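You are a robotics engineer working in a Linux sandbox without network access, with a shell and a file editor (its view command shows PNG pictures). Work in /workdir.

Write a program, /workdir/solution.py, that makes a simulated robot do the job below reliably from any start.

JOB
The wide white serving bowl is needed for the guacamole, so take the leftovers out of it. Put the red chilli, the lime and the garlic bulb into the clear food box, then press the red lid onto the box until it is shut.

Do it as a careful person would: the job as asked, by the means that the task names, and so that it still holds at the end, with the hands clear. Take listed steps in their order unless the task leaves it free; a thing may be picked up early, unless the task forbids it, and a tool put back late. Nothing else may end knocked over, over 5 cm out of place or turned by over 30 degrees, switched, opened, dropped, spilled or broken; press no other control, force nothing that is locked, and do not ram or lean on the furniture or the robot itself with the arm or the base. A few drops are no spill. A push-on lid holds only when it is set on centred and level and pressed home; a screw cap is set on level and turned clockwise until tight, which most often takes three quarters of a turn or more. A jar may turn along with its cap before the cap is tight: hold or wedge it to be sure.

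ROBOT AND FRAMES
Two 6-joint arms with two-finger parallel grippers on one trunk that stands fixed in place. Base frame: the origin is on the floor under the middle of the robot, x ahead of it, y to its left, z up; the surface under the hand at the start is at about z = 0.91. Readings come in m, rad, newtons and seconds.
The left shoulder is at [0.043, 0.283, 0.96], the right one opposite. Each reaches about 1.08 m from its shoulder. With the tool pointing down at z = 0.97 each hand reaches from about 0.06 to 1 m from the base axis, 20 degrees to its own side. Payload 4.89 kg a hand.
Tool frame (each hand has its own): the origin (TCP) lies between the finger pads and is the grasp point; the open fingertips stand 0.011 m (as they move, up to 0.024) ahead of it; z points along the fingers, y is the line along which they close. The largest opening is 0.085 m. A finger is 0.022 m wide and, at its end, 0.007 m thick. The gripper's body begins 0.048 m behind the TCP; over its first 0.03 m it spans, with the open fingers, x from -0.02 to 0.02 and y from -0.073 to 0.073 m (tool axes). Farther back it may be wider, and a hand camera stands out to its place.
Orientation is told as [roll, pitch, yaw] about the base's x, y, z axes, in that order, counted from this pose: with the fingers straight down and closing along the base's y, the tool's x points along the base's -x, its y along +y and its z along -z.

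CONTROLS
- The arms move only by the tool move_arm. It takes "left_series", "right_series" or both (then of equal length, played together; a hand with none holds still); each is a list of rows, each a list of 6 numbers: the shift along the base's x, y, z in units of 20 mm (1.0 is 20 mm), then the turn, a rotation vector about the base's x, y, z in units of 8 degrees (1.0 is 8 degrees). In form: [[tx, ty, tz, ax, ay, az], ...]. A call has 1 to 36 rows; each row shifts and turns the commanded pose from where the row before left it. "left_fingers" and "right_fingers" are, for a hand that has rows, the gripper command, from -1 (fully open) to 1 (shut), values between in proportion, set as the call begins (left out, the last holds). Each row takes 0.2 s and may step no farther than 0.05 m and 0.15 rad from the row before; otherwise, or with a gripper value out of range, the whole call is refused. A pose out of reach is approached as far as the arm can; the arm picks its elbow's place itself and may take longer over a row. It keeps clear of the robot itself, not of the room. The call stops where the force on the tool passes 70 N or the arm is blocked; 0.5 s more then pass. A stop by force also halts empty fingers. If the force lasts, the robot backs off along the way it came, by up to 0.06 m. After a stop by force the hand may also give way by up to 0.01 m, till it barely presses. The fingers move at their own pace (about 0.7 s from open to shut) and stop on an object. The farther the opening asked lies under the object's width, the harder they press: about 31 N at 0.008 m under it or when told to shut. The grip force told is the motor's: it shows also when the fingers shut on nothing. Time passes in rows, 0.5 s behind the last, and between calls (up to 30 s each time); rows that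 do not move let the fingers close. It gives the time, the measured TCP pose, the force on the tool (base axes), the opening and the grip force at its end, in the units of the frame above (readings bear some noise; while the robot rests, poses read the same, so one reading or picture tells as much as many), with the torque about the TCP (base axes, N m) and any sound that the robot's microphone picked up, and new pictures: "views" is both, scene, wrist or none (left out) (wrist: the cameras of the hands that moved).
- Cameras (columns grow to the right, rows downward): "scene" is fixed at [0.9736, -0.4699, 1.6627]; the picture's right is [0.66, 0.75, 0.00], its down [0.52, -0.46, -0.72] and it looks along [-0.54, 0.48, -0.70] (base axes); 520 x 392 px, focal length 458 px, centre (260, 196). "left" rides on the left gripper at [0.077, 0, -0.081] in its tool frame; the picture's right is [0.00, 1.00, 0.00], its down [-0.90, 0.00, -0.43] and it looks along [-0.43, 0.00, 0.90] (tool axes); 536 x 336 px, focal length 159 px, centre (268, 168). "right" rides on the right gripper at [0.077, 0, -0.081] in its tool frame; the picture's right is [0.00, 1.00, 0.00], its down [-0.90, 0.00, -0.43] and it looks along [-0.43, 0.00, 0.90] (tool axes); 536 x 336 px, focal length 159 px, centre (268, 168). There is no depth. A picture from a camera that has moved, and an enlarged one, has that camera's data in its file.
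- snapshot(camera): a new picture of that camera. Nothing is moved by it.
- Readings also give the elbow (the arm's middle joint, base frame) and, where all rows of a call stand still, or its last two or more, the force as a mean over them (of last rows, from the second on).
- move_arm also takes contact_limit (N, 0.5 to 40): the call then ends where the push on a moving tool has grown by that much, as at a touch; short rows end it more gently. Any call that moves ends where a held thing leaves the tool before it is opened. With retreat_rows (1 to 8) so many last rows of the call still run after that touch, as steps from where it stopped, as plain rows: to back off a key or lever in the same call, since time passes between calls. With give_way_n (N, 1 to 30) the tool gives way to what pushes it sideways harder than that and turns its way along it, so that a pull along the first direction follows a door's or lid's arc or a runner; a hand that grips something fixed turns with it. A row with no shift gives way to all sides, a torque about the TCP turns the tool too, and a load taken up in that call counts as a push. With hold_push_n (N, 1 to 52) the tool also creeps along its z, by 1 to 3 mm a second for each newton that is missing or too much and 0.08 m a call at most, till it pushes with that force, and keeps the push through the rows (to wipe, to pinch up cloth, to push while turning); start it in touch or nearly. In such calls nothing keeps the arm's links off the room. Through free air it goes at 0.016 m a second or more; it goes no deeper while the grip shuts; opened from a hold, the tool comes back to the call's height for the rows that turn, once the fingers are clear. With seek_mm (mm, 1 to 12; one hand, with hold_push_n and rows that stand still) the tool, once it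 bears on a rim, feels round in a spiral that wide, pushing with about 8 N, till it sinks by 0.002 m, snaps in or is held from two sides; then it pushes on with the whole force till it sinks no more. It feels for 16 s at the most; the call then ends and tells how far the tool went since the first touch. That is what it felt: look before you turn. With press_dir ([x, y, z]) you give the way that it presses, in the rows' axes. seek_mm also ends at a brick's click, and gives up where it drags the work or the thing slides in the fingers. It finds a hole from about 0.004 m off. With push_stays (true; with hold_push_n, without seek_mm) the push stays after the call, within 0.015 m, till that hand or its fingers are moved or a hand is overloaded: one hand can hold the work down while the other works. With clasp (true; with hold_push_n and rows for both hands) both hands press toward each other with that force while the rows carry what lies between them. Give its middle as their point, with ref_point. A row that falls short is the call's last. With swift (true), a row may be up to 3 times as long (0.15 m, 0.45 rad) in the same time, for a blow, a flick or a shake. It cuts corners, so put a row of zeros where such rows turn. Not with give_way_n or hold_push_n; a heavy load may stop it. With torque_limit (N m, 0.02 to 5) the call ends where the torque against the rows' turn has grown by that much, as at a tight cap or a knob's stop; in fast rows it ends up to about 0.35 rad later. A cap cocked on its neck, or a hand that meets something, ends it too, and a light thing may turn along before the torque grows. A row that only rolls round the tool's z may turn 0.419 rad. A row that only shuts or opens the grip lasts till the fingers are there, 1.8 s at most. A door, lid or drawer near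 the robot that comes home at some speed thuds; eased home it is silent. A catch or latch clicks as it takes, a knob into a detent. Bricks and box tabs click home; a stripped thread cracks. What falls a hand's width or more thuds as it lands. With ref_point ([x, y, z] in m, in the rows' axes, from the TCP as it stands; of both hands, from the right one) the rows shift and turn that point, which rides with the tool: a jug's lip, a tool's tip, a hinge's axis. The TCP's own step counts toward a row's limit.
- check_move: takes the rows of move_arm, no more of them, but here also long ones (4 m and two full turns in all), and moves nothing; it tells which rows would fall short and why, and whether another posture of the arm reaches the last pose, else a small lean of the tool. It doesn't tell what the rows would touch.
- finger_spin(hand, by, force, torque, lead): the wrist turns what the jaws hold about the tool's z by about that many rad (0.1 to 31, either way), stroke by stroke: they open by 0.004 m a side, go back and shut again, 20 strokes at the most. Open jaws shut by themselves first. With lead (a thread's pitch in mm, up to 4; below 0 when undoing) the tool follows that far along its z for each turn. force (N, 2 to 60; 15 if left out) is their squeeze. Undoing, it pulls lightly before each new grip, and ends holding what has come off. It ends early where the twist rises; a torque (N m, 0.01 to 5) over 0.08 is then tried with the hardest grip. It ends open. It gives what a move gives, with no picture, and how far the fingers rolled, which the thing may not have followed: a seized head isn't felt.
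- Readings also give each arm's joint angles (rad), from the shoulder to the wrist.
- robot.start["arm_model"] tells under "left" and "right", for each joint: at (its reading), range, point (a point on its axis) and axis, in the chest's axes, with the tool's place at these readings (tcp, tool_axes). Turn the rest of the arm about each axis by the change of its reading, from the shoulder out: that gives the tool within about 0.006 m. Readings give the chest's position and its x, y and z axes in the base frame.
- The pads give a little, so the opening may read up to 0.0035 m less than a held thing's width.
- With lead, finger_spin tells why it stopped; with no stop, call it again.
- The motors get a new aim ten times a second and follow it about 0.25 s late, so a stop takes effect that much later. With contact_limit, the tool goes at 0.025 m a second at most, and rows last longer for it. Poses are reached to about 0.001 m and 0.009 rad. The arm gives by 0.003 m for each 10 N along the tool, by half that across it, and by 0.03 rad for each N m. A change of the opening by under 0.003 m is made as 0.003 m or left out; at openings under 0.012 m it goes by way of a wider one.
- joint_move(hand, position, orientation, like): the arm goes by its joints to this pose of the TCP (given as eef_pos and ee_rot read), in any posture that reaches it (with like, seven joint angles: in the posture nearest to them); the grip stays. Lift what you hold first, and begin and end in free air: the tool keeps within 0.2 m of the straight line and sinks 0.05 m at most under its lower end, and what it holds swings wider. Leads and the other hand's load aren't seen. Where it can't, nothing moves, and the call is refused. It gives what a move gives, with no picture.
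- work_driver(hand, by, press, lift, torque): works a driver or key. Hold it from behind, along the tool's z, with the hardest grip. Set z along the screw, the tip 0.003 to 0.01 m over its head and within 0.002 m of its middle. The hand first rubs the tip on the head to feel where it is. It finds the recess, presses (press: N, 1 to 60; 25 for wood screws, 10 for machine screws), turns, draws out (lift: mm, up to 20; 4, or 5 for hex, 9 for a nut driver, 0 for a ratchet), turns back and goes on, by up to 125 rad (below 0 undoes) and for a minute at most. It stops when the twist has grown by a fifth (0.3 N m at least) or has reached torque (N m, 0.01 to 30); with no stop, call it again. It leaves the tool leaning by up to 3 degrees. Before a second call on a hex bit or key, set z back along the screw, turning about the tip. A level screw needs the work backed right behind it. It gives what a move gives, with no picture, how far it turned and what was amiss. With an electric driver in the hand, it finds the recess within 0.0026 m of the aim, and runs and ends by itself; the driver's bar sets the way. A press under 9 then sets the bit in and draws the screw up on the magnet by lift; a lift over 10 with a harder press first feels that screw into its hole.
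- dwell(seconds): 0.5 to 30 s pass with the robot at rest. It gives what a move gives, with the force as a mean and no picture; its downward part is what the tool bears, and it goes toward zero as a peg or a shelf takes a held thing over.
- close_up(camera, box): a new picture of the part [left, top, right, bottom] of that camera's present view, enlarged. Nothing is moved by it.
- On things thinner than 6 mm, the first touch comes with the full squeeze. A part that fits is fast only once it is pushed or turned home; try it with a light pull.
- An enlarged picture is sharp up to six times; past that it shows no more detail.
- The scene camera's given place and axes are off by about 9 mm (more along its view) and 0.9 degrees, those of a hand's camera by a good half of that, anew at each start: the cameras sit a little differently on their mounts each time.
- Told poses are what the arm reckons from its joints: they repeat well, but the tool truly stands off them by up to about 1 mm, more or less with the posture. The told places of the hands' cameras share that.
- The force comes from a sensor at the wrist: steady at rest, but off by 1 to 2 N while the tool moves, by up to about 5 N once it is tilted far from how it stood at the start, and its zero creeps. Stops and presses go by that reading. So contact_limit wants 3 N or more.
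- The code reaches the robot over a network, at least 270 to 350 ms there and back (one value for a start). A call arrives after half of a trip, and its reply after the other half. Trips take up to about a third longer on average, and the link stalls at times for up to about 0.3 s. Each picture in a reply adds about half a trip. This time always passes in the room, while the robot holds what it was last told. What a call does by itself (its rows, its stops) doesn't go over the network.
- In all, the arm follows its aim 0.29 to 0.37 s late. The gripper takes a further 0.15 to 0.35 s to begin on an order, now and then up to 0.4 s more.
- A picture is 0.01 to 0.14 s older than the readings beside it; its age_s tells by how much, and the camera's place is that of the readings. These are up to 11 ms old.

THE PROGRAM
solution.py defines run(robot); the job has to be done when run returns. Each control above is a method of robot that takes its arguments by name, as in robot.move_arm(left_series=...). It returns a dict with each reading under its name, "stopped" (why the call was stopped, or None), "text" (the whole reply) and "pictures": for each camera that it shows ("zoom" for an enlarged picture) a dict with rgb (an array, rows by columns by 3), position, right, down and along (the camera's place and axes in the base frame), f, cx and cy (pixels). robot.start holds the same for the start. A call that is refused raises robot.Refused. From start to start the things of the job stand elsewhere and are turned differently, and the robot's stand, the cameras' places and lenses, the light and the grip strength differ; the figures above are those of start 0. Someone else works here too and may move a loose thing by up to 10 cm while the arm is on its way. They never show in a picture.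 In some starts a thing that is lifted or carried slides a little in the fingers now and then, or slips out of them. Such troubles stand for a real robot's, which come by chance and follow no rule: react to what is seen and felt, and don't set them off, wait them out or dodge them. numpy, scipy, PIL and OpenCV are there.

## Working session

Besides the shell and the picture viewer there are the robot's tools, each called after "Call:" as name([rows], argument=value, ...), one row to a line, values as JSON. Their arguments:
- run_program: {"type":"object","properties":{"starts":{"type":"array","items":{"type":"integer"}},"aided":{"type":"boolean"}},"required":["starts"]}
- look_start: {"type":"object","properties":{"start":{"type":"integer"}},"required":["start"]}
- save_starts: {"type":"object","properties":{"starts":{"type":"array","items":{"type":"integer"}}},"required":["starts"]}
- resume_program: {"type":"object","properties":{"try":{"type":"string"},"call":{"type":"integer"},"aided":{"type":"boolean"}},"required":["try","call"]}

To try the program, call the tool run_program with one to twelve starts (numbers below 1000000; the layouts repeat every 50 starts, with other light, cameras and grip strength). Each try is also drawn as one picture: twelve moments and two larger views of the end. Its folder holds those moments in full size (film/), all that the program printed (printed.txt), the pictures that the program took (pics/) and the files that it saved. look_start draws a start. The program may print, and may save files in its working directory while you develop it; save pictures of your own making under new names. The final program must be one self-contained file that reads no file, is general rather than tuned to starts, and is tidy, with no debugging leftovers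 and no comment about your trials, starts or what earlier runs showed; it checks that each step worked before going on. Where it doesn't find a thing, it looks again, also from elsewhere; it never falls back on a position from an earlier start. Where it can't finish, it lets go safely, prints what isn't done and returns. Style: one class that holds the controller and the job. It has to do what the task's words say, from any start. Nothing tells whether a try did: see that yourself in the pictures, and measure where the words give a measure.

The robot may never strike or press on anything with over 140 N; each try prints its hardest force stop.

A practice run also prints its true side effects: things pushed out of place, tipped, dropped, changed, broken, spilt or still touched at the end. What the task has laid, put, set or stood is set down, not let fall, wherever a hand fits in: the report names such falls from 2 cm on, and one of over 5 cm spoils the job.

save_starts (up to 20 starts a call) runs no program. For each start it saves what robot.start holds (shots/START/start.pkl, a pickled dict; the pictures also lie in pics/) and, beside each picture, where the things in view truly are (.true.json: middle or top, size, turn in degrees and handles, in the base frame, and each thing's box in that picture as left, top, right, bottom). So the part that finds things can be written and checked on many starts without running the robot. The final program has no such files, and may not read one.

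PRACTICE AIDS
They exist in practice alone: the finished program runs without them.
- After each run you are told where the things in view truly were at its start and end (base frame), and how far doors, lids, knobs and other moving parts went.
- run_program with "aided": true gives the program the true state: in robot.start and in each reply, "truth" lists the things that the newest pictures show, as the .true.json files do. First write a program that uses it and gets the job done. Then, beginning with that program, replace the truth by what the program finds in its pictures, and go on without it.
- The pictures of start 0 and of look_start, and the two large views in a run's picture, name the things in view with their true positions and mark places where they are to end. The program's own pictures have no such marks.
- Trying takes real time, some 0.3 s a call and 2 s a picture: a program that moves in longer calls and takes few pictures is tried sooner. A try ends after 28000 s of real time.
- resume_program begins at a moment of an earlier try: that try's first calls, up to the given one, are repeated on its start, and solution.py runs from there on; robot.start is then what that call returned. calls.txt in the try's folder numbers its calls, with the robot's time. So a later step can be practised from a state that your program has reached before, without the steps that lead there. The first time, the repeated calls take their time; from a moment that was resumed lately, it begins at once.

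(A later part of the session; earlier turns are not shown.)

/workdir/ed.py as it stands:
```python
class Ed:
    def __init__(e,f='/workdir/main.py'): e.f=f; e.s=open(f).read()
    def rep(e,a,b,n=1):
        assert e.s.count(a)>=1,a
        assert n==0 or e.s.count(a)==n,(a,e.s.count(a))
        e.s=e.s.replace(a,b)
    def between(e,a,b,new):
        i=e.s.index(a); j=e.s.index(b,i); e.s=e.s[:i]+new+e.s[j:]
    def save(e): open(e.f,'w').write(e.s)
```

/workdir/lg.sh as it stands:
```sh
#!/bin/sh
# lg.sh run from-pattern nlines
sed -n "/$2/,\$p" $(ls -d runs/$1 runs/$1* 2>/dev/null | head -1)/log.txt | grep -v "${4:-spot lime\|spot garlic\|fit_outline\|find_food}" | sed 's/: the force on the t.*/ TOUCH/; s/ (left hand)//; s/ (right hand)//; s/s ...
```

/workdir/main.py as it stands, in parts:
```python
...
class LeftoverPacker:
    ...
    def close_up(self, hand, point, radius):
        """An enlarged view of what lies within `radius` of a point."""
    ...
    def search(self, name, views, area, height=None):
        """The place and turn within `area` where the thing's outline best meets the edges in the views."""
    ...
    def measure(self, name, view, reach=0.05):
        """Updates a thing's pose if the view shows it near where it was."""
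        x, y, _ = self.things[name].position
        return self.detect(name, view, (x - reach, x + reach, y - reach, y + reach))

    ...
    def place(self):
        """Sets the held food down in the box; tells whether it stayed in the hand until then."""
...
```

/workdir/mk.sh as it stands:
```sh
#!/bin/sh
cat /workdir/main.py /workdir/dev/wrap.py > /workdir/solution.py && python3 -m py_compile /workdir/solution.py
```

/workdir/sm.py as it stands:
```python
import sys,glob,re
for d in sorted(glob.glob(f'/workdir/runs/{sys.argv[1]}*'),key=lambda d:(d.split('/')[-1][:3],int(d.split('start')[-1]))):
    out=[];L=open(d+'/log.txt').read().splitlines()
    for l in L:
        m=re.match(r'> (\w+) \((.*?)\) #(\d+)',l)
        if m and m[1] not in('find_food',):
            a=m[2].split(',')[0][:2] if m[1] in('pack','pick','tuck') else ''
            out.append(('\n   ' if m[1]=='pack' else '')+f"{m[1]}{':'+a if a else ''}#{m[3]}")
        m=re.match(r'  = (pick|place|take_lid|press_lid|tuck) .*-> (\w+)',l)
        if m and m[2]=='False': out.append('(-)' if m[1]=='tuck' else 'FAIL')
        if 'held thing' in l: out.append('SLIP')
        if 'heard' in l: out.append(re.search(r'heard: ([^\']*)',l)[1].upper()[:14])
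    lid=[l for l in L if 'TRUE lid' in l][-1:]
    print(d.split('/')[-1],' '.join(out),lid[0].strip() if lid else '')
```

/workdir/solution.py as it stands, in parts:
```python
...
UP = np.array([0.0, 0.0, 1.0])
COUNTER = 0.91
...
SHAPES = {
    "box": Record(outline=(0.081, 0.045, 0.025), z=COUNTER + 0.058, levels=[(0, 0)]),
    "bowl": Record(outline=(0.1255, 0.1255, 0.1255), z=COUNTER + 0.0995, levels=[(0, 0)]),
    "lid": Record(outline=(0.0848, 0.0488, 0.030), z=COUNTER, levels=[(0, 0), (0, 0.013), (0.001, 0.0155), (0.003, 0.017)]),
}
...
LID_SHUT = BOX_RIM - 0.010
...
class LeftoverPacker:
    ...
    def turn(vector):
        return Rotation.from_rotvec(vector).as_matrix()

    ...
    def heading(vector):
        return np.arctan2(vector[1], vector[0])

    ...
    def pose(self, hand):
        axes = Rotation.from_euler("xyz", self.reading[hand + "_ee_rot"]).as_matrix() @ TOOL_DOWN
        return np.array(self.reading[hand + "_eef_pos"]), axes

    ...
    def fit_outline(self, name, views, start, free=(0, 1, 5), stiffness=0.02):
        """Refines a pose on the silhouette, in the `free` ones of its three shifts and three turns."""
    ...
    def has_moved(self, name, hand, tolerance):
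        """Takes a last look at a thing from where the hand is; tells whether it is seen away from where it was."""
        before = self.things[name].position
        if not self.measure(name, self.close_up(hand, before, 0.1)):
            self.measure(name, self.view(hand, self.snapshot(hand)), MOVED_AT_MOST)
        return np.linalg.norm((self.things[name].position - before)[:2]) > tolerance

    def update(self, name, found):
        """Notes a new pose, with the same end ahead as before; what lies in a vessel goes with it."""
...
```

```bash
cd /workdir && grep -n "TRUE food box\|STALE\|^> " runs/066_start117/log.txt | cut -c1-110 | head -60; ./lg.sh 066_start117 "STALE tuck" 22;  echo; grep -n "TRUE food box\|STALE" runs/066_start110/log.txt | cut -c1-110
```

```text
4:      TRUE food box ([0.565, -0.048, 0.94], 64.0, 0)
26:> STALE first box ['box'] [-0.06   0.067  0.   ]
27:> STALE first bowl ['bowl'] [-0.009  0.09   0.   ]
28:> STALE first lid ['lid'] [-0.085  0.028  0.   ]
29:> pack (chilli) #9
30:> find_food (chilli,bowl) #9
46:> set_aside (chilli,left) #15
49:> pick (garlic bulb,left) #15
80:> find_food (chilli,bowl) #28
88:> pick (chilli,left) #31
100:> place () #39
127:> find_food (chilli,box) #52
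134:> tuck (chilli,0.0040) #55
144:> find_food (chilli,box) #60
153:> tuck (chilli,0.0110) #63
156:> pack (lime) #63
157:> find_food (lime,bowl) #63
164:> STALE pick ['bowl'] [0.023 0.066 0.   ]
166:> pick (lime,left) #66
170:> find_food (lime,bowl) #68
179:> pick (lime,left) #71
191:> place () #79
201:> STALE place ['box'] [-0.067 -0.019  0.   ]
225:      TRUE food box ([0.563, -0.048, 0.94], 63.0, 0)
232:> find_food (lime,box) #97
239:> STALE tuck ['box'] [0.001 0.05  0.   ]
240:> tuck (lime,0.0040) #100
246:> find_food (lime,box) #103
255:> pack (garlic bulb) #106
256:> find_food (garlic bulb,bowl) #106
264:> pick (garlic bulb,left) #109
277:> place () #117
295:      TRUE food box ([0.563, -0.047, 0.94], 63.0, 0)
301:> find_food (garlic bulb,box) #127
324:> STALE pinch ['lid'] [ 0.005 -0.08   0.   ]
326:> take_lid ({cost=1.3947 hand=right side=1 grip={position=[0.0, 0.0432, 0.0374] axes=R(h=180.0,z=[0.0, 0.0
340:> take_lid ({cost=1.6931 hand=right side=-1 grip={position=[0.0, -0.0432, 0.0374] axes=R(h=180.0,z=[0.0, 0
349:> STALE lay ['box'] [-0.075  0.05   0.   ]
350:> lay_lid (0) #146
352:      TRUE food box ([0.52, -0.02, 0.94], 68.0, 0)
380:> STALE press ['box', 'lid'] [ 0.037 -0.047  0.   ]
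381:> press_lid (right) #156
394:> take_lid ({cost=1.3874 hand=right side=-1 grip={position=[0.0, -0.0432, 0.0374] axes=R(h=180.0,z=[0.0, 0
403:      TRUE food box ([0.519, -0.02, 0.94], 69.0, 0)
409:> lay_lid (0) #166
433:> let_go () #174
480:> let_go () #203
> STALE tuck ['box'] [0.001 0.05  0.   ]
> tuck (lime,0.0040) #100
= plan_tuck lime -> {cost=0.9309 way=[-0.4416, -0.8972, -0.0] over=[0.5649, 0.0203, 1.0156] start=[0.5649, 0.0203, 0.9536] end=[0.5577, 0.0057, 0.9536] axes=R(h=153.8,z=[0.0, 0.0, -1.0]) opening=0.000
#101 t=218.8 l rows=5 [0.5652, 0.0213, 1.0149] [0.002, 0.002, -0.461] w=0.0/17.8 F=[-0.1, -0.5, -0.5]   E=[0.5, 0.4, 0.0]
#102 t=221.2 l rows=16 [0.565, 0.0201, 0.9942] [0.002, 0.002, -0.461] w=0.0/12.1 F=[-0.6, -0.4, 1.1] row 8 TOUCH
#103 t=222.5 l rows=2 [0.565, 0.02, 1.015] [0.002, 0.002, -0.461] w=0.0/17.5 F=[-0.8, 0.2, -0.7]   E=[0.0, -0.1, -0.6]
= tuck lime -> True
#104 t=224.3 l rows=4 [0.6149, -0.0224, 1.0666] [0.002, 0.002, -0.461] w=0.0/17.3 F=[-0.7, 0.2, -0.6]   E=[-0.1, 0.2, 0.2]
= spot chilli -> {centre=[0.5817, -0.0507, 0.9225] axis=[-0.4264, -0.9045, 0.0068] bow=[0.6348, -0.2317, 0.0] error=0.0011}
= pack lime -> None
> pack (garlic bulb) #106
#107 t=228.3 l rows=8 [0.7417, 0.1745, 1.1083] [0.002, 0.002, -0.461] w=0.0/17.2 F=[0.0, -0.5, -0.7]   E=[0.4, 0.3, 0.2]
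= spot chilli -> None
= plan_grasp garlic bulb -> {score=-0.0096 position=[0.7368, 0.2163, 0.9552] axes=R(h=-170.1,z=[-0.02, 0.14, -0.99]) opening=0.0760 width=0.0520 room=0.0046}
> pick (garlic bulb,left) #109
#110 t=235.6 l rows=8 [0.7388, 0.2036, 1.0537] [0.138, 0.004, 0.171] w=0.076/0.1 F=[-0.5, -0.4, -0.7]   E=[-0.8, 0.6, -0.3]
#112 t=240.9 l rows=19 [0.7376, 0.2164, 0.9674] [0.138, 0.004, 0.171] w=0.076/0.0 F=[-0.7, -0.4, -0.8]   E=[0.9, 0.8, 0.3]
#113 t=243.7 l rows=9 [0.7369, 0.2162, 0.9548] [0.138, 0.004, 0.171] w=0.076/0.0 F=[-0.6, -0.2, -0.2]   E=[0.1, -0.1, -0.4]
TRUE garlic bulb ([0.735, 0.218, 0.948], 141.0, 42)
#114 t=245.4 l rows=1 [0.7369, 0.2162, 0.9548] [0.138, 0.004, 0.171] w=0.058/0.2 F=[-0.6, -0.3, -0.2]   E=[0.0, 0.0, 0.0]
#115 t=246.6 l rows=1 [0.7369, 0.2162, 0.9548] [0.138, 0.004, 0.171] w=0.058/0.2 F=[-0.6, -0.3, -0.1]   E=[0.0, 0.0, 0.0]
TRUE garlic bulb ([0.734, 0.218, 0.948], 141.0, 42)

4:      TRUE food box ([0.507, -0.024, 0.94], 148.0, 0)
26:> STALE first box ['box'] [-0.075 -0.049  0.   ]
27:> STALE first bowl ['bowl'] [-0.09   0.001  0.   ]
28:> STALE first lid ['lid'] [ 0.089 -0.01   0.   ]
160:> STALE pick ['bowl'] [-0.066 -0.023  0.   ]
197:> STALE place ['box'] [-0.039 -0.058  0.   ]
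207:      TRUE food box ([0.511, -0.022, 0.94], 148.0, 0)
240:> STALE tuck ['box'] [-0.033 -0.037  0.   ]
320:> STALE pinch ['lid'] [ 0.039 -0.07   0.   ]
345:> STALE lay ['box'] [-0.04   0.081  0.   ]
348:      TRUE food box ([0.491, 0.024, 0.94], 156.0, 0)
389:> STALE press ['box', 'lid'] [-0.036  0.048  0.   ]
```

```bash
cd /workdir && python3 - <<'E'
from ed import Ed
e=Ed()
e.rep('''        if self.has_moved("lid", hand, 0.012):
            return False
''','''        if self.has_moved("lid", hand, 0.012):
            lid = self.things["lid"]
            if abs(lid.position[2] - LID_SHUT) < 0.012:
                # It still lies on the box, so the box was moved with it.
                position = np.append(lid.position[:2], SHAPES["box"].z)
                self.update("box", Record(position=position, axes=self.turn(self.heading(lid.axes[:, 0]) * UP)))
            return False
''')
e.save()
E
./mk.sh && cat dev/stale.py >> solution.py && python3 -c "import ast;ast.parse(open('solution.py').read())" && echo ok
```

```text
ok
```

Call:
run_program(starts=[114,106,118,119,120,121], aided=true)

```text
start 114: the program ran to its end; ended at 410 s after 198 calls; force stops 0; side effects: none; picture: runs/067_start114/film.png
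truly, at the start (base frame, m): chilli middle [0.694, 0.204, 0.928], turned -108.0 degrees; food box middle [0.688, -0.016, 0.94], turned 175.0 degrees; lime middle [0.665, 0.227, 0.941], turned -34.0 degrees; garlic bulb middle [0.645, 0.183, 0.948], turned -41.0 degrees; serving bowl middle [0.69, 0.2, 0.96], turned -90.0 degrees; lid middle [0.707, -0.21, 0.918], turned -90.0 degrees
truly, at the end (base frame, m): chilli middle [0.695, 0.009, 0.922], turned -5.0 degrees; food box middle [0.69, -0.016, 0.94], turned 175.0 degrees; lime middle [0.715, -0.023, 0.937], turned -101.0 degrees; garlic bulb middle [0.665, -0.002, 0.943], turned 37.0 degrees; potato masher middle [0.71, 0.57, 0.94], turned -90.0 degrees
sim time 409.5 calls 198

start 106: the program ran to its end; ended at 422 s after 195 calls; force stops 0; side effects: none; picture: runs/067_start106/film.png
truly, at the start (base frame, m): chilli middle [0.744, 0.154, 0.928], turned -108.0 degrees; food box middle [0.671, -0.142, 0.94], turned -111.0 degrees; lime middle [0.715, 0.177, 0.941], turned -34.0 degrees; garlic bulb middle [0.695, 0.133, 0.948], turned -41.0 degrees; serving bowl middle [0.74, 0.15, 0.96], turned -90.0 degrees
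truly, at the end (base frame, m): chilli middle [0.692, -0.145, 0.92], turned -111.0 degrees; food box middle [0.671, -0.139, 0.94], turned -113.0 degrees; lime middle [0.653, -0.157, 0.937], turned -49.0 degrees; garlic bulb middle [0.677, -0.108, 0.94], turned -28.0 degrees; potato masher middle [0.76, 0.52, 0.94], turned -90.0 degrees
sim time 421.5 calls 195

start 118: the program ran to its end; ended at 449 s after 223 calls; force stops 0; side effects: none; picture: runs/067_start118/film.png
truly, at the start (base frame, m): chilli middle [0.644, 0.204, 0.928], turned -108.0 degrees; food box middle [0.523, -0.12, 0.94], turned -83.0 degrees; lime middle [0.615, 0.227, 0.941], turned -34.0 degrees; garlic bulb middle [0.595, 0.183, 0.948], turned -41.0 degrees; serving bowl middle [0.64, 0.2, 0.96], turned -90.0 degrees; lid middle [0.58, -0.409, 0.918], turned -90.0 degrees
truly, at the end (base frame, m): chilli middle [0.548, -0.119, 0.923], turned -88.0 degrees; food box middle [0.525, -0.12, 0.94], turned -82.0 degrees; lime middle [0.518, -0.142, 0.937], turned -18.0 degrees; garlic bulb middle [0.516, -0.089, 0.94], turned -6.0 degrees; potato masher middle [0.66, 0.57, 0.94], turned -90.0 degrees; fork middle [0.74, 0.57, 0.921], turned -90.0 degrees
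sim time 449.2 calls 223

start 119: the program ran to its end; ended at 471 s after 226 calls; force stops 0; side effects: none; picture: runs/067_start119/film.png
truly, at the start (base frame, m): chilli middle [0.694, 0.204, 0.928], turned -108.0 degrees; food box middle [0.69, -0.049, 0.94], turned -166.0 degrees; lime middle [0.665, 0.227, 0.941], turned -34.0 degrees; garlic bulb middle [0.645, 0.183, 0.948], turned -41.0 degrees; serving bowl middle [0.69, 0.2, 0.96], turned -90.0 degrees; lid middle [0.689, -0.21, 0.918], turned -90.0 degrees
truly, at the end (base frame, m): chilli middle [0.69, -0.053, 0.921], turned -167.0 degrees; food box middle [0.687, -0.029, 0.94], turned -169.0 degrees; lime middle [0.66, -0.029, 0.937], turned 95.0 degrees; garlic bulb middle [0.711, -0.018, 0.94], turned -100.0 degrees; potato masher middle [0.71, 0.57, 0.94], turned -90.0 degrees
Stopped, because the box was not found. Not done: lid.
sim time 471.2 calls 226

start 120: the program ran to its end; ended at 366 s after 172 calls; force stops 0; side effects: none; picture: runs/067_start120/film.png
truly, at the start (base frame, m): chilli middle [0.644, 0.204, 0.928], turned -108.0 degrees; food box middle [0.559, -0.085, 0.94], turned -109.0 degrees; lime middle [0.615, 0.227, 0.941], turned -34.0 degrees; garlic bulb middle [0.595, 0.183, 0.948], turned -41.0 degrees; serving bowl middle [0.64, 0.2, 0.96], turned -90.0 degrees; lid middle [0.58, -0.379, 0.918], turned -90.0 degrees
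truly, at the end (base frame, m): chilli middle [0.584, -0.092, 0.921], turned -111.0 degrees; food box middle [0.562, -0.085, 0.94], turned -108.0 degrees; lime middle [0.552, -0.094, 0.938], turned -174.0 degrees; garlic bulb middle [0.567, -0.046, 0.94], turned -29.0 degrees; potato masher middle [0.66, 0.57, 0.94], turned -90.0 degrees; fork middle [0.74, 0.57, 0.921], turned -90.0 degrees
sim time 365.7 calls 172

start 121: the program ran to its end; ended at 411 s after 174 calls; force stops 0; side effects: none; picture: runs/067_start121/film.png
truly, at the start (base frame, m): chilli middle [0.744, 0.154, 0.928], turned -108.0 degrees; food box middle [0.8, -0.128, 0.94], turned 10.0 degrees; lime middle [0.715, 0.177, 0.941], turned -34.0 degrees; garlic bulb middle [0.695, 0.133, 0.948], turned -41.0 degrees; lid middle [0.649, -0.26, 0.918], turned -90.0 degrees
truly, at the end (base frame, m): chilli middle [0.79, -0.106, 0.92], turned 18.0 degrees; food box middle [0.801, -0.128, 0.94], turned 10.0 degrees; garlic bulb middle [0.779, -0.135, 0.944], turned -3.0 degrees
sim time 410.6 calls 174
```

```bash
cd /workdir && python3 sm.py 067; ./lg.sh 067_start119 "STALE lay" 100 "spot lime\|spot garlic\|TRUE chilli\|TRUE lime\|TRUE garlic"
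```

```text
067_start106 
   pack:ch#9 set_aside#16 pick:ga#16 pick:ch#31 place#39 tuck:ch#55 (-) 
   pack:li#55 pick:li#58 FAIL pick:li#63 place#71 pick:li#98 FAIL search_counter#106 pick:li#111 place#120 tuck:li#133 
   pack:ga#139 pick:ga#142 place#150 take_lid#166 FAIL take_lid#170 lay_lid#176 press_lid#186 FAIL press_lid#190 SNAP TRUE lid ([0.671, -0.139, 0.969], -113.0, 0)
067_start114 
   pack:ch#9 set_aside#15 pick:ga#15 pick:ch#31 place#39 tuck:ch#55 tuck:ch#63 (-) 
   pack:li#63 pick:li#66 FAIL pick:li#71 place#79 tuck:li#100 
   pack:ga#106 pick:ga#109 place#117 take_lid#133 FAIL take_lid#137 lay_lid#143 SLIP take_lid#146 lay_lid#152 let_go#160 SLIP take_lid#168 lay_lid#174 nudge_lid#182 press_lid#189 FAIL press_lid#193 SNAP TRUE lid ([0.69, -0.016, 0.969], -5.0, 0)
067_start118 
   pack:ch#9 set_aside#15 pick:ga#15 pick:ch#31 place#39 tuck:ch#55 tuck:ch#63 (-) 
   pack:li#63 pick:li#66 FAIL pick:li#71 place#79 pick:li#109 place#117 tuck:li#130 
   pack:ga#136 pick:ga#139 place#147 take_lid#163 FAIL take_lid#167 FAIL take_lid#171 lay_lid#177 let_go#185 take_lid#200 lay_lid#206 press_lid#214 FAIL press_lid#218 SNAP TRUE lid ([0.525, -0.12, 0.969], -82.0, 0)
067_start119 
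   pack:ch#9 set_aside#15 pick:ga#15 pick:ch#31 place#39 tuck:ch#62 tuck:ch#70 (-) 
   pack:li#70 pick:li#73 FAIL pick:li#78 place#86 tuck:li#106 
   pack:ga#112 pick:ga#115 place#123 take_lid#142 FAIL take_lid#146 FAIL take_lid#150 lay_lid#156 nudge_lid#170 press_lid#177 FAIL take_lid#181 lay_lid#187 let_go#195 let_go#224 TRUE lid ([0.687, -0.029, 0.971], -169.0, 0)
067_start120 
   pack:ch#9 set_aside#12 pick:ga#12 pick:ch#28 place#36 tuck:ch#52 tuck:ch#60 (-) 
   pack:li#60 pick:li#63 FAIL pick:li#71 place#79 tuck:li#99 
   pack:ga#105 pick:ga#108 place#116 take_lid#132 FAIL take_lid#136 lay_lid#142 nudge_lid#156 press_lid#163 FAIL press_lid#167 SNAP TRUE lid ([0.562, -0.085, 0.969], -108.0, 0)
067_start121 
   pack:ch#9 set_aside#16 pick:ga#16 pick:ch#31 place#39 tuck:ch#56 tuck:ch#66 (-) 
   pack:li#66 pick:li#69 FAIL pick:li#76 place#85 tuck:li#107 
   pack:ga#115 pick:ga#118 place#126 take_lid#145 FAIL take_lid#149 lay_lid#155 press_lid#165 FAIL press_lid#169 SNAP TRUE lid ([0.801, -0.128, 0.969], -170.0, 0)
> STALE lay ['box'] [-0.084  0.032  0.   ]
> lay_lid (0) #156
TRUE food box ([0.688, -0.028, 0.94], -169.0, 0)
TRUE lid ([0.617, 0.008, 1.033], -159.0, 1)
#157 t=339.0 r rows=19 [0.6315, -0.032, 1.0623] [-0.002, 0.005, 0.372] w=0.012/20.7 F=[-0.2, -0.2, -0.6]   E=[-0.0, -0.0, -0.6]
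= fit_outline box -> {position=[0.6138, -0.0147, 0.968] axes=R(h=22.6,z=[0.0, 0.0, 1.0]) share=0.1346 sure=False}
= fit_outline box -> {position=[0.6567, -0.0334, 0.968] axes=R(h=11.9,z=[0.0, 0.0, 1.0]) share=0.4058 sure=False}
= fit_outline box -> {position=[0.6138, -0.0147, 0.968] axes=R(h=22.6,z=[0.0, 0.0, 1.0]) share=0.1346 sure=False}
= fit_outline box -> {position=[0.6885, -0.027, 0.968] axes=R(h=11.3,z=[0.0, 0.0, 1.0]) share=0.8103 sure=False}
#159 t=341.8 r rows=5 [0.6316, -0.0321, 1.0623] [-0.002, 0.005, 0.372] w=0.012/20.7 F=[0.1, -0.6, -0.2]   E=[0.1, -0.1, 0.0]
= fit_outline box -> {position=[0.6072, -0.0269, 0.968] axes=R(h=7.5,z=[0.0, 0.0, 1.0]) share=0.1000 sure=False}
= fit_outline box -> {position=[0.6489, -0.0349, 0.968] axes=R(h=11.6,z=[0.0, 0.0, 1.0]) share=0.4627 sure=False}
= fit_outline box -> {position=[0.6072, -0.0269, 0.968] axes=R(h=7.5,z=[0.0, 0.0, 1.0]) share=0.1000 sure=False}
= fit_outline box -> {position=[0.6885, -0.027, 0.968] axes=R(h=11.4,z=[0.0, 0.0, 1.0]) share=0.8966 sure=False}
TRUE lid ([0.624, 0.024, 1.028], -159.0, 5)
#161 t=344.7 r rows=5 [0.6391, -0.0148, 1.0619] [-0.002, 0.005, 0.372] w=0.012/20.6 F=[-0.4, -0.3, -0.2]   E=[0.7, 0.1, -0.4]
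= fit_outline box -> {position=[0.6057, -0.0151, 0.968] axes=R(h=21.2,z=[0.0, 0.0, 1.0]) share=0.0789 sure=False}
= fit_outline box -> {position=[0.6341, -0.0376, 0.968] axes=R(h=10.7,z=[0.0, 0.0, 1.0]) share=0.3095 sure=False}
= fit_outline box -> {position=[0.6057, -0.0151, 0.968] axes=R(h=21.2,z=[0.0, 0.0, 1.0]) share=0.0789 sure=False}
= fit_outline box -> {position=[0.6884, -0.027, 0.968] axes=R(h=11.4,z=[0.0, 0.0, 1.0]) share=0.8387 sure=True}
= fit_outline lid -> {position=[0.6253, 0.0232, 1.0186] axes=R(h=21.2,z=[-0.03, 0.1, 1.0]) share=0.7788 sure=True}
grip [-0.0013, -0.0445, 0.0391] [ 0.05 -0.28  5.56]
= check_pinch  -> True
TRUE lid ([0.712, 0.013, 1.034], -169.0, 1)
#163 t=347.9 r rows=7 [0.7205, -0.0315, 1.0639] [0.099, 0.002, 0.201] w=0.012/21.0 F=[-0.4, -0.2, -0.7]   E=[-0.3, -0.2, 0.3]
= fit_outline box -> {position=[0.6889, -0.0272, 0.968] axes=R(h=11.8,z=[0.0, 0.0, 1.0]) share=0.8256 sure=True}
= fit_outline box -> {position=[0.6889, -0.0272, 0.968] axes=R(h=11.8,z=[0.0, 0.0, 1.0]) share=0.8256 sure=True}
= fit_outline lid -> {position=[0.713, 0.0128, 1.0247] axes=R(h=11.5,z=[0.01, 0.02, 1.0]) share=0.9912 sure=True}
grip [-0.0018, -0.0455, 0.0385] [-0.01 -0.42  6.6 ]
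= check_pinch  -> True
TRUE lid ([0.689, -0.028, 0.982], -169.0, 1)
#165 t=351.4 r rows=9 [0.6972, -0.0724, 1.0109] [0.111, -0.002, 0.201] w=0.012/20.4 F=[-0.1, -0.4, 0.2]   E=[0.4, -0.0, 0.6]
#166 t=352.6 r rows=1 [0.6973, -0.0724, 1.0109] [0.111, -0.002, 0.201] w=0.012/20.7 F=[-0.3, -0.2, -0.1]   E=[0.1, 0.0, 0.0]
TRUE lid ([0.689, -0.027, 0.975], -168.0, 4)
#167 t=354.0 r rows=1 [0.6973, -0.0725, 1.0109] [0.111, -0.002, 0.201] w=0.0208/0.1 F=[0.1, -0.4, 0.1]   E=[0.0, -0.1, 0.0]
#168 t=355.5 r rows=3 [0.6973, -0.0726, 1.0358] [0.111, -0.002, 0.201] w=0.0208/0.1 F=[0.0, -0.2, -0.3]   E=[0.0, -0.1, -0.1]
= lay_lid  -> None
#169 t=357.3 r rows=4 [0.7456, -0.0161, 1.0712] [-0.002, 0.003, 0.201] w=0.0208/0.0 F=[-0.8, -0.3, -0.3]   E=[-0.9, 0.4, -0.4]
= fit_outline lid -> {position=[0.7189, -0.0299, 0.91] axes=R(h=10.3,z=[0.0, 0.0, 1.0]) share=0.3354 sure=False}
= rough_lid  -> {position=[0.6902, -0.0257, 0.9693] axes=R(h=13.0,z=[0.07, 0.15, 0.99]) error=0.0001}
= fit_outline lid -> {position=[0.6891, -0.0279, 0.9664] axes=R(h=11.8,z=[0.08, 0.01, 1.0]) share=1.0000 sure=True}
= off_seat  -> (0.0008,0.0010)
> nudge_lid (right) #170
#171 t=360.2 r rows=4 [0.7895, -0.0073, 1.0283] [-0.002, 0.003, 0.201] w=0.0096/0.2 F=[-0.4, 0.1, 0.5]   E=[0.7, -0.1, 0.6]
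#172 t=363.4 r rows=11 [0.7894, -0.0077, 0.9883] [-0.002, 0.003, 0.201] w=0.0096/0.0 F=[-0.3, 0.1, 0.3]   E=[-0.1, -0.4, 0.0]
TRUE food box ([0.687, -0.028, 0.94], -169.0, 0)
TRUE lid ([0.686, -0.028, 0.971], -169.0, 0)
#173 t=365.8 r rows=7 [0.7804, -0.0095, 0.9881] [-0.002, 0.002, 0.201] w=0.0096/0.2 F=[0.6, 0.3, 0.1]   E=[0.3, 0.1, -0.2]
#174 t=366.9 r rows=1 [0.7838, -0.0086, 0.9883] [-0.002, 0.003, 0.201] w=0.0096/0.2 F=[-0.2, 0.2, -0.4]   E=[-0.5, 0.1, 0.2]
#175 t=368.5 r rows=3 [0.7838, -0.0086, 1.028] [-0.002, 0.003, 0.201] w=0.0096/0.1 F=[-0.1, 0.2, -0.3]   E=[0.0, 0.0, -0.3]
= nudge_lid right -> True
#176 t=370.3 r rows=4 [0.7457, -0.0165, 1.0658] [-0.002, 0.002, 0.201] w=0.0096/0.0 F=[-0.3, 0.1, -0.2]   E=[0.4, 0.1, 0.1]
= fit_outline lid -> {position=[0.6683, -0.0155, 0.91] axes=R(h=11.6,z=[0.0, 0.0, 1.0]) share=0.3357 sure=False}
= rough_lid  -> {position=[0.69, -0.0259, 0.9646] axes=R(h=13.2,z=[0.04, 0.13, 0.99]) error=0.0001}
= fit_outline lid -> {position=[0.6872, -0.0284, 0.9622] axes=R(h=11.5,z=[-0.0, 0.0, 1.0]) share=1.0000 sure=True}
= off_seat  -> (0.0025,-0.0086)
> STALE press ['box', 'lid'] [-0.06   0.002  0.   ]
> press_lid (right) #177
#178 t=373.2 r rows=5 [0.6277, -0.0267, 1.0291] [-0.002, 0.002, 0.201] w=0.0/17.3 F=[-0.5, -0.1, 0.0]   E=[-0.3, 0.0, 0.1]
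= fit_outline lid -> {position=[0.6778, -0.0511, 0.91] axes=R(h=101.5,z=[0.0, 0.0, 1.0]) share=0.2416 sure=False}
= rough_lid  -> {position=[0.6592, -0.0463, 0.9719] axes=R(h=129.1,z=[-0.09, -0.84, 0.54]) error=0.0009}
= fit_outline lid -> {position=[0.6339, -0.0333, 0.9436] axes=R(h=4.9,z=[-0.36, -0.0, 0.93]) share=0.2460 sure=False}
= fit_outline lid -> {position=[0.6489, -0.0448, 1.001] axes=R(h=138.8,z=[0.12, -0.86, 0.5]) share=0.5729 sure=True}
= press_lid right -> False
#180 t=376.0 r rows=5 [0.7055, -0.0333, 1.1] [-0.002, 0.003, 0.201] w=0.0/17.3 F=[-0.5, -0.1, -0.5]   E=[0.3, 0.1, -0.5]
= fit_outline lid -> {position=[0.6819, -0.0388, 0.91] axes=R(h=11.4,z=[0.0, 0.0, 1.0]) share=0.3537 sure=False}
= rough_lid  -> {position=[0.6865, -0.0265, 0.9594] axes=R(h=13.1,z=[0.04, 0.03, 1.0]) error=0.0002}
= fit_outline lid -> {position=[0.6635, -0.0222, 1.0911] axes=R(h=-82.5,z=[0.19, -0.88, 0.44]) share=0.5349 sure=False}
= fit_outline lid -> {position=[0.6874, -0.0283, 0.9624] axes=R(h=11.5,z=[0.0, -0.0, 1.0]) share=1.0000 sure=True}
= off_seat  -> (0.0656,-0.0083)
= plan_pinch  -> {cost=1.5116 hand=right side=-1 grip={position=[0.0, -0.0432, 0.0374] axes=R(h=180.0,z=[0.0, 0.0, -1.0])} end=0}
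> take_lid ({cost=1.5116 hand=right side=-1 grip={position=[0.0, -0.0432, 0.0374] axes=R(h=180.0,z=[0.0, 0.0, -1.0])} end=0}) #181
#182 t=379.3 r rows=4 [0.6975, -0.0707, 1.0702] [0.0, 0.002, 0.201] w=0.0239/0.0 F=[-0.4, 0.2, -0.2]   E=[0.2, 0.2, 0.5]
= fit_outline lid -> {position=[0.6816, -0.0221, 0.91] axes=R(h=12.1,z=[0.0, 0.0, 1.0]) share=0.4065 sure=False}
= rough_lid  -> {position=[0.6868, -0.0251, 0.9629] axes=R(h=12.1,z=[-0.04, 0.07, 1.0]) error=0.0005}
= fit_outline lid -> {position=[0.6872, -0.0284, 0.9619] axes=R(h=11.6,z=[0.01, 0.0, 1.0]) share=0.9868 sure=True}
#184 t=381.2 r rows=1 [0.6976, -0.0706, 1.045] [-0.002, 0.005, 0.201] w=0.0239/0.1 F=[-0.7, 0.0, -0.5]   E=[0.1, -0.1, 0.2]
#185 t=383.8 r rows=8 [0.6957, -0.0706, 1.0076] [-0.002, 0.005, 0.201] w=0.0239/0.0 F=[-0.5, -0.3, 0.4]   E=[-0.5, 0.0, 0.2]
TRUE lid ([0.686, -0.028, 0.971], -168.0, 0)
#186 t=386.6 r rows=9 [0.696, -0.0707, 0.9985] [0.0, 0.005, 0.201] w=0.0239/0.1 F=[-0.4, -0.3, 2.9]   E=[0.4, -0.1, 0.9]
TRUE food box ([0.687, -0.029, 0.94], -169.0, 0)
TRUE lid ([0.687, -0.029, 0.97], -169.0, 0)
#187 t=388.4 r rows=1 [0.6959, -0.0704, 0.9989] [-0.002, 0.009, 0.201] w=0.012/21.0 F=[-0.4, 0.5, 3.2]   E=[-0.1, 0.3, 0.4]
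= take_lid  -> True
> lay_lid (0) #187
TRUE lid ([0.645, -0.006, 0.993], -177.0, 0)
#188 t=390.1 r rows=4 [0.6484, -0.0487, 1.0217] [-0.002, 0.005, 0.058] w=0.012/20.5 F=[-0.3, -0.1, -0.9]   E=[0.0, -0.8, -1.7]
= fit_outline box -> {position=[0.6284, -0.0223, 0.968] axes=R(h=10.1,z=[0.0, 0.0, 1.0]) share=0.0968 sure=False}
= fit_outline box -> {position=[0.6417, -0.0375, 0.968] axes=R(h=11.0,z=[0.0, 0.0, 1.0]) share=0.2830 sure=False}
= fit_outline box -> {position=[0.6284, -0.0223, 0.968] axes=R(h=10.1,z=[0.0, 0.0, 1.0]) share=0.0968 sure=False}
= fit_outline box -> {position=[0.6439, -0.1343, 0.968] axes=R(h=0.2,z=[0.0, 0.0, 1.0]) share=0.0741 sure=False}
TRUE lid ([0.645, -0.005, 0.995], -177.0, 0)
#190 t=392.6 r rows=3 [0.6483, -0.0473, 1.0235] [-0.001, 0.007, 0.059] w=0.012/20.8 F=[-0.5, -0.4, -0.8]   E=[-0.1, 0.6, 0.1]
= fit_outline box -> {position=[0.6339, -0.0211, 0.968] axes=R(h=10.4,z=[0.0, 0.0, 1.0]) share=0.1071 sure=False}
= fit_outline box -> {position=[0.6412, -0.0373, 0.968] axes=R(h=9.6,z=[0.0, 0.0, 1.0]) share=0.3158 sure=False}
= fit_outline box -> {position=[0.6339, -0.0211, 0.968] axes=R(h=10.4,z=[0.0, 0.0, 1.0]) share=0.1071 sure=False}
= fit_outline box -> {position=[0.6415, -0.1341, 0.968] axes=R(h=0.0,z=[0.0, 0.0, 1.0]) share=0.1181 sure=False}
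TRUE lid ([0.657, 0.009, 0.994], -177.0, 0)
#192 t=395.0 r rows=3 [0.66, -0.0332, 1.0231] [-0.003, 0.007, 0.059] w=0.012/20.9 F=[-0.7, -0.3, -0.7]   E=[-0.0, -0.3, -0.4]
= fit_outline box -> {position=[0.639, -0.021, 0.968] axes=R(h=-7.8,z=[0.0, 0.0, 1.0]) share=0.1169 sure=False}
```

```bash
cd /workdir && python3 - <<'E'
from ed import Ed
e=Ed()
e.rep('''            lid = self.things["lid"]
            if abs(lid.position[2] - LID_SHUT) < 0.012:
                # It still lies on the box, so the box was moved with it.
                position = np.append(lid.position[:2], SHAPES["box"].z)
                self.update("box", Record(position=position, axes=self.turn(self.heading(lid.axes[:, 0]) * UP)))
''','')
e.rep('''        """How far the lid's corners lie from their places on the box, sideways and in height."""
        lid, corners = self.things["lid"], np.array([*product((-0.07, 0.07), (-0.035, 0.035), (0,))])
''','''        """How far the lid's corners lie from their places on the box, sideways and in height.

        A lid that is down over the rim all round shows where the box under it stands.
        """
        lid, corners = self.things["lid"], np.array([*product((-0.07, 0.07), (-0.035, 0.035), (0,))])
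        if abs(lid.position[2] + corners @ lid.axes[2] - LID_SHUT).max() < 0.005 and self.vessel_at(lid.position) != "bowl":
            self.update("box", self.laid_flat("box", lid))
''')
e.rep('''                    flat = Record(position=np.append(found.position[:2], COUNTER), axes=self.turn(self.heading(found.axes[:, 0]) * UP))
                    found = self.fit_outline(name, [view], flat)
''','''                    found = self.fit_outline(name, [view], self.laid_flat(name, found))
''')
e.rep('''    def vessel_at(self, point):''','''    def laid_flat(self, name, pose):
        """The pose of a thing that stands on the counter with the place and heading of this pose."""
        return Record(position=np.append(pose.position[:2], SHAPES[name].z), axes=self.turn(self.heading(pose.axes[:, 0]) * UP))

    def vessel_at(self, point):''')
e.save()
E
./mk.sh && cat dev/stale.py >> solution.py && python3 -c "import ast;ast.parse(open('solution.py').read())" && echo ok; ./lg.sh 067_start106 "STALE place" 60 "fit_outline\|spot garlic\|spot chilli"
```

```text
ok
> STALE place ['box'] [-0.051  0.048  0.   ]
= plan_release  -> {cost=0.0009 position=[0.6048, -0.1174, 0.9493] over=[0.6048, -0.1174, 1.0207] axes=R(h=141.1,z=[-0.32, -0.25, -0.91]) opening=0.0542 fall=0.0006}
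TRUE lime ([0.601, -0.119, 1.011], -36.0, 19)
#77 t=175.0 l rows=19 [0.6048, -0.1175, 1.0199] [-0.407, 0.105, -0.677] w=0.0452/14.5 F=[0.1, 1.2, -1.2]   E=[0.6, -0.4, -0.3]
TRUE lime ([0.6, -0.119, 1.011], -36.0, 19)
TRUE lime ([0.6, -0.12, 0.961], -36.0, 19)
#80 t=180.3 l rows=18 [0.6046, -0.1179, 0.9699] [-0.405, 0.105, -0.677] w=0.0452/13.7 F=[-0.4, 1.0, 0.4] row 15 TOUCH
TRUE chilli ([0.693, -0.147, 0.924], -111.0, 170)
TRUE food box ([0.672, -0.139, 0.94], -113.0, 0)
TRUE lime ([0.596, -0.131, 0.933], -28.0, 30)
#81 t=181.9 l rows=1 [0.6046, -0.1179, 0.9702] [-0.405, 0.105, -0.677] w=0.054/0.0 F=[0.1, 0.9, 0.8]   E=[0.0, 0.0, 0.3]
#82 t=184.1 l rows=6 [0.605, -0.1169, 1.0206] [-0.405, 0.105, -0.677] w=0.054/0.0 F=[0.1, 1.4, -0.3]   E=[0.2, 0.5, -0.4]
= place  -> True
> find_food (lime,box) #82
#83 t=186.1 l rows=5 [0.6639, -0.1295, 1.0668] [-0.004, -0.002, -0.655] w=0.054/0.1 F=[0.0, -0.4, -0.2]   E=[0.1, 0.1, -0.1]
= spot lime -> {centre=[0.5967, -0.1314, 0.9334] axis=[-0.8383, 0.5451, 0.0062] bow=[-0.0, -0.0, 0.0] error=0.0005}
#86 t=190.6 l rows=9 [0.7852, 0.1149, 1.1087] [-0.004, -0.002, -0.655] w=0.054/0.1 F=[-0.3, -0.4, -0.3]   E=[-0.2, -0.0, 0.4]
= spot lime -> None
THING small avocado half [1.05, -0.35, 0.95] [0.068, 0.054, 0.031] [0.935, 0.966]
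THING striped chopping board [1.097, -0.265, 0.922] [0.5, 0.332, 0.025] [0.91, 0.935]
#89 t=195.5 l rows=13 [0.7103, -0.0987, 1.0662] [0.003, 0.0, 0.798] w=0.054/0.1 F=[0.1, -0.3, 0.0]   E=[-0.1, 0.2, -1.0]
= spot lime -> {centre=[0.5965, -0.1311, 0.9334] axis=[0.7571, -0.6528, 0.0249] bow=[0.0, 0.0, -0.0] error=0.0011}
#92 t=198.2 l rows=1 [0.7108, -0.0979, 1.0584] [0.003, 0.0, 0.798] w=0.054/0.1 F=[0.0, -0.3, 0.4]   E=[0.1, 0.3, 0.2]
= spot lime -> {centre=[0.5964, -0.131, 0.9331] axis=[0.7503, -0.6604, 0.0299] bow=[0.0, 0.0, -0.0] error=0.0011}
#94 t=202.1 l rows=10 [0.7796, 0.1904, 1.1092] [0.002, 0.0, 0.798] w=0.054/0.1 F=[-0.1, -0.5, -0.2]   E=[-0.0, 0.3, 0.7]
THING avocado cube [1.141, 0.061, 0.936] [0.018, 0.016, 0.015] [0.924, 0.948]
= spot lime -> None
#97 t=206.7 l rows=12 [0.7896, 0.1223, 1.059] [0.002, 0.0, -0.496] w=0.054/0.1 F=[-0.3, -0.1, 0.0]   E=[-0.4, -0.5, -0.7]
= spot lime -> None
= find_food lime -> None
= plan_grasp lime -> {score=-0.0066 position=[0.6012, -0.1212, 0.9717] axes=R(h=143.2,z=[0.0, 0.0, -1.0]) opening=0.0724 width=0.0484 room=0.0055}
> pick (lime,left) #98
#99 t=211.2 l rows=10 [0.6008, -0.1223, 1.0714] [0.005, 0.0, -0.639] w=0.073/0.1 F=[-0.3, -0.3, -0.2]   E=[-0.0, -1.0, -0.3]
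= spot lime -> None
= pick lime -> False
> find_food (lime,bowl) #100
#101 t=214.7 l rows=10 [0.7858, 0.1154, 1.1087] [0.0, -0.002, -0.64] w=0.073/0.1 F=[-0.6, -0.4, 0.0]   E=[0.2, -0.2, 0.2]
= spot lime -> None
#104 t=219.6 l rows=13 [0.7108, -0.099, 1.0669] [0.0, -0.002, 0.803] w=0.073/0.1 F=[-0.3, -0.2, -0.5]   E=[-0.1, 0.1, -0.3]
= spot lime -> {centre=[0.5967, -0.1311, 0.9333] axis=[-0.7578, 0.6519, -0.0281] bow=[-0.0, -0.0, 0.0] error=0.0011}
> search_counter (lime,[0.6012, -0.1212, 0.9592]) #106
#107 t=225.9 l rows=18 [0.4193, 0.5602, 1.1894] [-0.003, -0.004, 0.002] w=0.073/0.1 F=[-0.7, -0.5, -0.4]   E=[-0.8, 0.2, -0.5]
#108 t=229.9 r rows=15 [0.6575, -0.1198, 1.1483] [-0.003, 0.002, 0.004] w=0.0851/0.1 F=[-0.4, 0.0, 0.4]   E=[-0.3, 0.8, -0.8]
= spot lime -> None
= spot lime -> None
= spot lime -> None
= spot lime -> {centre=[0.5961, -0.1308, 0.9328] axis=[0.8091, -0.5875, -0.0137] bow=[0.0, 0.0, -0.0] error=0.0006}
#110 t=232.4 r rows=3 [0.6527, -0.1315, 1.0593] [-0.002, 0.002, 0.004] w=0.0851/0.0 F=[0.3, 0.1, 0.6]   E=[-0.4, -0.7, 0.3]
= spot lime -> {centre=[0.5962, -0.131, 0.9321] axis=[0.8181, -0.5748, -0.0166] bow=[0.0, 0.0, -0.0] error=0.0006}
= search_counter lime -> True
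= find_food lime -> None
= plan_grasp lime -> {score=-0.0067 position=[0.5962, -0.131, 0.9447] axes=R(h=159.9,z=[0.0, 0.0, -1.0]) opening=0.0725 width=0.0485 room=0.0064}
> pick (lime,left) #111
#112 t=236.7 r rows=13 [0.4199, -0.5601, 1.1901] [0.002, -0.002, 0.004] w=0.0851/0.0 F=[-0.2, 0.0, 0.4]   E=[0.3, 0.6, -0.2]
#113 t=241.9 l rows=21 [0.5965, -0.1307, 1.0453] [0.004, 0.005, -0.351] w=0.073/0.0 F=[0.2, 0.1, -0.3]   E=[-0.0, -0.2, 0.1]
= spot lime -> {centre=[0.5963, -0.1317, 0.9327] axis=[0.8181, -0.5601, -0.1307] bow=[0.0, 0.0, -0.0] error=0.0004}
#115 t=247.3 l rows=19 [0.5972, -0.1313, 0.9563] [0.004, 0.004, -0.351] w=0.073/0.0 F=[-0.4, 0.2, 0.0]   E=[0.7, -0.6, -1.5]
#116 t=249.8 l rows=8 [0.5968, -0.131, 0.9446] [0.004, 0.004, -0.351] w=0.073/0.2 F=[-0.3, 0.0, -0.8]   E=[0.6, -0.0, -0.1]
#117 t=251.4 l rows=1 [0.5968, -0.131, 0.9447] [0.004, 0.004, -0.351] w=0.0509/0.1 F=[-0.6, -0.1, -0.5]   E=[0.0, 0.0, 0.1]
#118 t=252.6 l rows=1 [0.5968, -0.131, 0.9447] [0.004, 0.004, -0.351] w=0.0509/0.2 F=[-0.3, -0.2, -0.7]   E=[0.0, 0.0, 0.0]
```

```bash
cd /workdir && python3 - <<'E'
import glob,re,numpy as np,collections
c=collections.Counter()
for f in sorted(glob.glob('runs/06[2-4]_*/log.txt')):
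    L=open(f).read().splitlines()
    food=None
    for i,l in enumerate(L):
        m=re.match(r'> pack \((.*)\)',l)
        if m: food=m[1]
        if l.startswith('> place'):
            j=i+1; k=0; got=[]
            while '= place' not in L[j]:
                if 'plan_release' in L[j]: k+=1
                m=re.search(r'fit_outline box.*share=([\d.]+) sure=(\w+)',L[j])
                if m and k==2: got.append(m[2]=='True')
                j+=1
            c[food,any(got)]+=1
print(c)
E
```

```text
Counter({('chilli', True): 26, ('lime', True): 26, ('garlic bulb', True): 26})
```

```bash
cd /workdir && python3 - <<'E'
import glob,re,numpy as np,collections
c=collections.Counter(); first=collections.Counter(); sh=[]
for f in sorted(glob.glob('runs/06[3-4]_*/log.txt')):
    L=open(f).read().splitlines()
    for i,l in enumerate(L):
        if l.startswith('> press_lid'):
            j=i+1; got=[]
            while '= press_lid' not in L[j]:
                m=re.search(r'fit_outline lid.*position=(\[.*?\]).*share=([\d.]+) sure=(\w+)',L[j])
                if m: got.append((m[3]=='True',float(m[2]),m[1]))
                j+=1
            print(f[5:17],[g[1:] for g in got if g[0]], len(got))
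for f in sorted(glob.glob('runs/06[2-4]_*/log.txt')):
    L=open(f).read().splitlines()
    for i,l in enumerate(L):
        if l.startswith('> place'):
            j=i+1; k=0; got=[]
            while '= place' not in L[j]:
                if 'plan_release' in L[j]: k+=1
                m=re.search(r'fit_outline box.*share=([\d.]+) sure=(\w+)',L[j])
                if m and k==2: got.append((m[2]=='True',float(m[1])))
                j+=1
            first[any(g[0] for g in got[:2])]+=1; sh.append(max(g[1] for g in got))
print(first,np.sort(sh)[:10])
E
```

```text
063_start30/ [] 0
063_start38/ [] 0
064_start102 [] 0
064_start105 [] 0
064_start139 [] 0
064_start141 [] 0
064_start142 [] 0
064_start143 [] 0
064_start144 [] 0
064_start145 [] 0
064_start146 [] 0
064_start147 [] 0
064_start148 [] 0
064_start149 [] 0
Counter({True: 78}) [0.6034 0.6176 0.626  0.6434 0.6454 0.6462 0.6549 0.6748 0.6763 0.6772]
```

```bash
cd /workdir && python3 - <<'E'
import glob,re,numpy as np,collections
for f in sorted(glob.glob('runs/06[5-7]_*/log.txt')):
    L=open(f).read().splitlines()
    for i,l in enumerate(L):
        if l.startswith('> press_lid'):
            j=i+1; got=[]
            while '= press_lid' not in L[j]:
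                m=re.search(r'fit_outline lid.*position=(\[.*?\]).*share=([\d.]+) sure=(\w+)',L[j])
                if m: got.append((m[3]=='True',float(m[2]),m[1]))
                j+=1
            tr=[x for x in L[:i] if 'TRUE lid' in x][-1].split('(')[1][:24]
            print(f[5:17],'STALE' in L[i-1],L[j][-5:],tr,[g[1:] for g in got if g[0]], len(got))
E
```

```text
065_start107 True False [0.744, -0.123, 0.971],  [(0.9496, '[0.7448, -0.1229, 0.9597]')] 3
065_start107 False  True [0.743, -0.124, 0.971],  [(1.0, '[0.7437, -0.1229, 0.9614]')] 2
065_start108 True  True [0.498, -0.096, 0.971],  [] 5
065_start110 True False [0.497, -0.001, 0.971],  [(0.8814, '[0.4982, -0.0029, 0.962]')] 3
065_start110 False  True [0.498, -0.001, 0.971],  [(1.0, '[0.4986, -0.0006, 0.9621]')] 2
065_start111 True  True [0.577, 0.016, 0.971], - [] 4
066_start106 True False [0.671, -0.138, 0.971],  [(0.9636, '[0.671, -0.1372, 0.9627]')] 3
066_start110 True False [0.49, 0.023, 0.971], -2 [] 4
066_start114 True False [0.688, -0.015, 0.971],  [] 4
066_start115 True  True [0.745, -0.08, 0.971], - [] 4
066_start116 True False [0.579, -0.05, 0.971], - [(0.9535, '[0.5784, -0.0524, 0.9622]')] 6
066_start116 False  True [0.579, -0.051, 0.971],  [(0.9868, '[0.5785, -0.0538, 0.9624]')] 2
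066_start117 True False [0.52, -0.02, 0.971], -1 [(0.9149, '[0.5198, -0.0192, 0.9647]')] 3
067_start106 True False [0.67, -0.139, 0.971], - [(1.0, '[0.6687, -0.1398, 0.963]')] 3
067_start106 False  True [0.67, -0.139, 0.971], - [(1.0, '[0.6689, -0.1398, 0.9633]')] 2
067_start114 True False [0.69, -0.016, 0.971], - [(0.8152, '[0.6895, -0.0133, 0.9612]')] 3
067_start114 False  True [0.69, -0.016, 0.971], - [(0.9926, '[0.6891, -0.014, 0.962]')] 2
067_start118 True False [0.525, -0.12, 0.971], - [(0.9406, '[0.5248, -0.1182, 0.962]')] 3
067_start118 False  True [0.525, -0.12, 0.971], - [(1.0, '[0.5249, -0.1184, 0.9626]')] 2
067_start119 True False [0.686, -0.028, 0.971],  [(0.5729, '[0.6489, -0.0448, 1.001]')] 3
067_start120 True False [0.562, -0.085, 0.971],  [(0.9848, '[0.5634, -0.0836, 0.962]')] 3
067_start120 False  True [0.562, -0.085, 0.971],  [(0.9613, '[0.5634, -0.0839, 0.9625]')] 2
067_start121 True False [0.8, -0.128, 0.971], -1 [(0.947, '[0.7997, -0.1266, 0.9624]')] 3
067_start121 False  True [0.8, -0.128, 0.971], -1 [(0.9922, '[0.799, -0.1273, 0.9621]')] 2
```

```bash
cd /workdir && python3 - <<'E'
from ed import Ed
e=Ed()
e.between('''    def has_moved(self, name, hand, tolerance):''','''    def update(self, name, found):''','''    def trusts(self, place, confirmed):
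        """Judges a last look at a place. What is missed there twice, and found there in between, is only hard to see."""
        missed_before, self.missed_at = self.missed_at, np.zeros(3) if confirmed else place
        return confirmed or np.linalg.norm(place - missed_before) < 0.006

    def is_in_place(self, name, hand, tolerance):
        """Takes a last look at a thing from where the hand is; tells whether it is still where it was."""
        before = self.things[name].position
        seen = self.measure(name, self.close_up(hand, before, 0.1))
        return self.trusts(before, seen and np.linalg.norm((self.things[name].position - before)[:2]) < tolerance)

''')
e.rep('''        """Takes a food up, after a last look that it has not moved; tells whether it is in the hand.

        If that look missed the food and it has been found at the same place again since, it is only hard to see from there.
        """
''','''        """Takes a food up, after a last look that it has not moved; tells whether it is in the hand."""
''')
e.rep('''        missed_before, self.missed_at = self.missed_at, food.centre if seen is None else np.zeros(3)
        if seen is None and np.linalg.norm(food.centre - missed_before) > 0.006:
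            return False
''','''        if not self.trusts(food.centre, seen is not None):
            return False
''')
e.rep('''            if self.has_moved("box", hand, 0.004):''','''            if not self.is_in_place("box", hand, 0.004):''')
e.rep('''        if self.has_moved("lid", hand, 0.012):''','''        if not self.is_in_place("lid", hand, 0.012):''')
e.save()
E
grep -n "has_moved\|MOVED_AT_MOST" main.py; ./mk.sh && cat dev/stale.py >> solution.py && python3 -c "import ast;ast.parse(open('solution.py').read())" && echo ok
```

```text
17:MOVED_AT_MOST = 0.12
1264:            seen = self.measure("box", view) or self.measure("box", view, MOVED_AT_MOST)
ok
```

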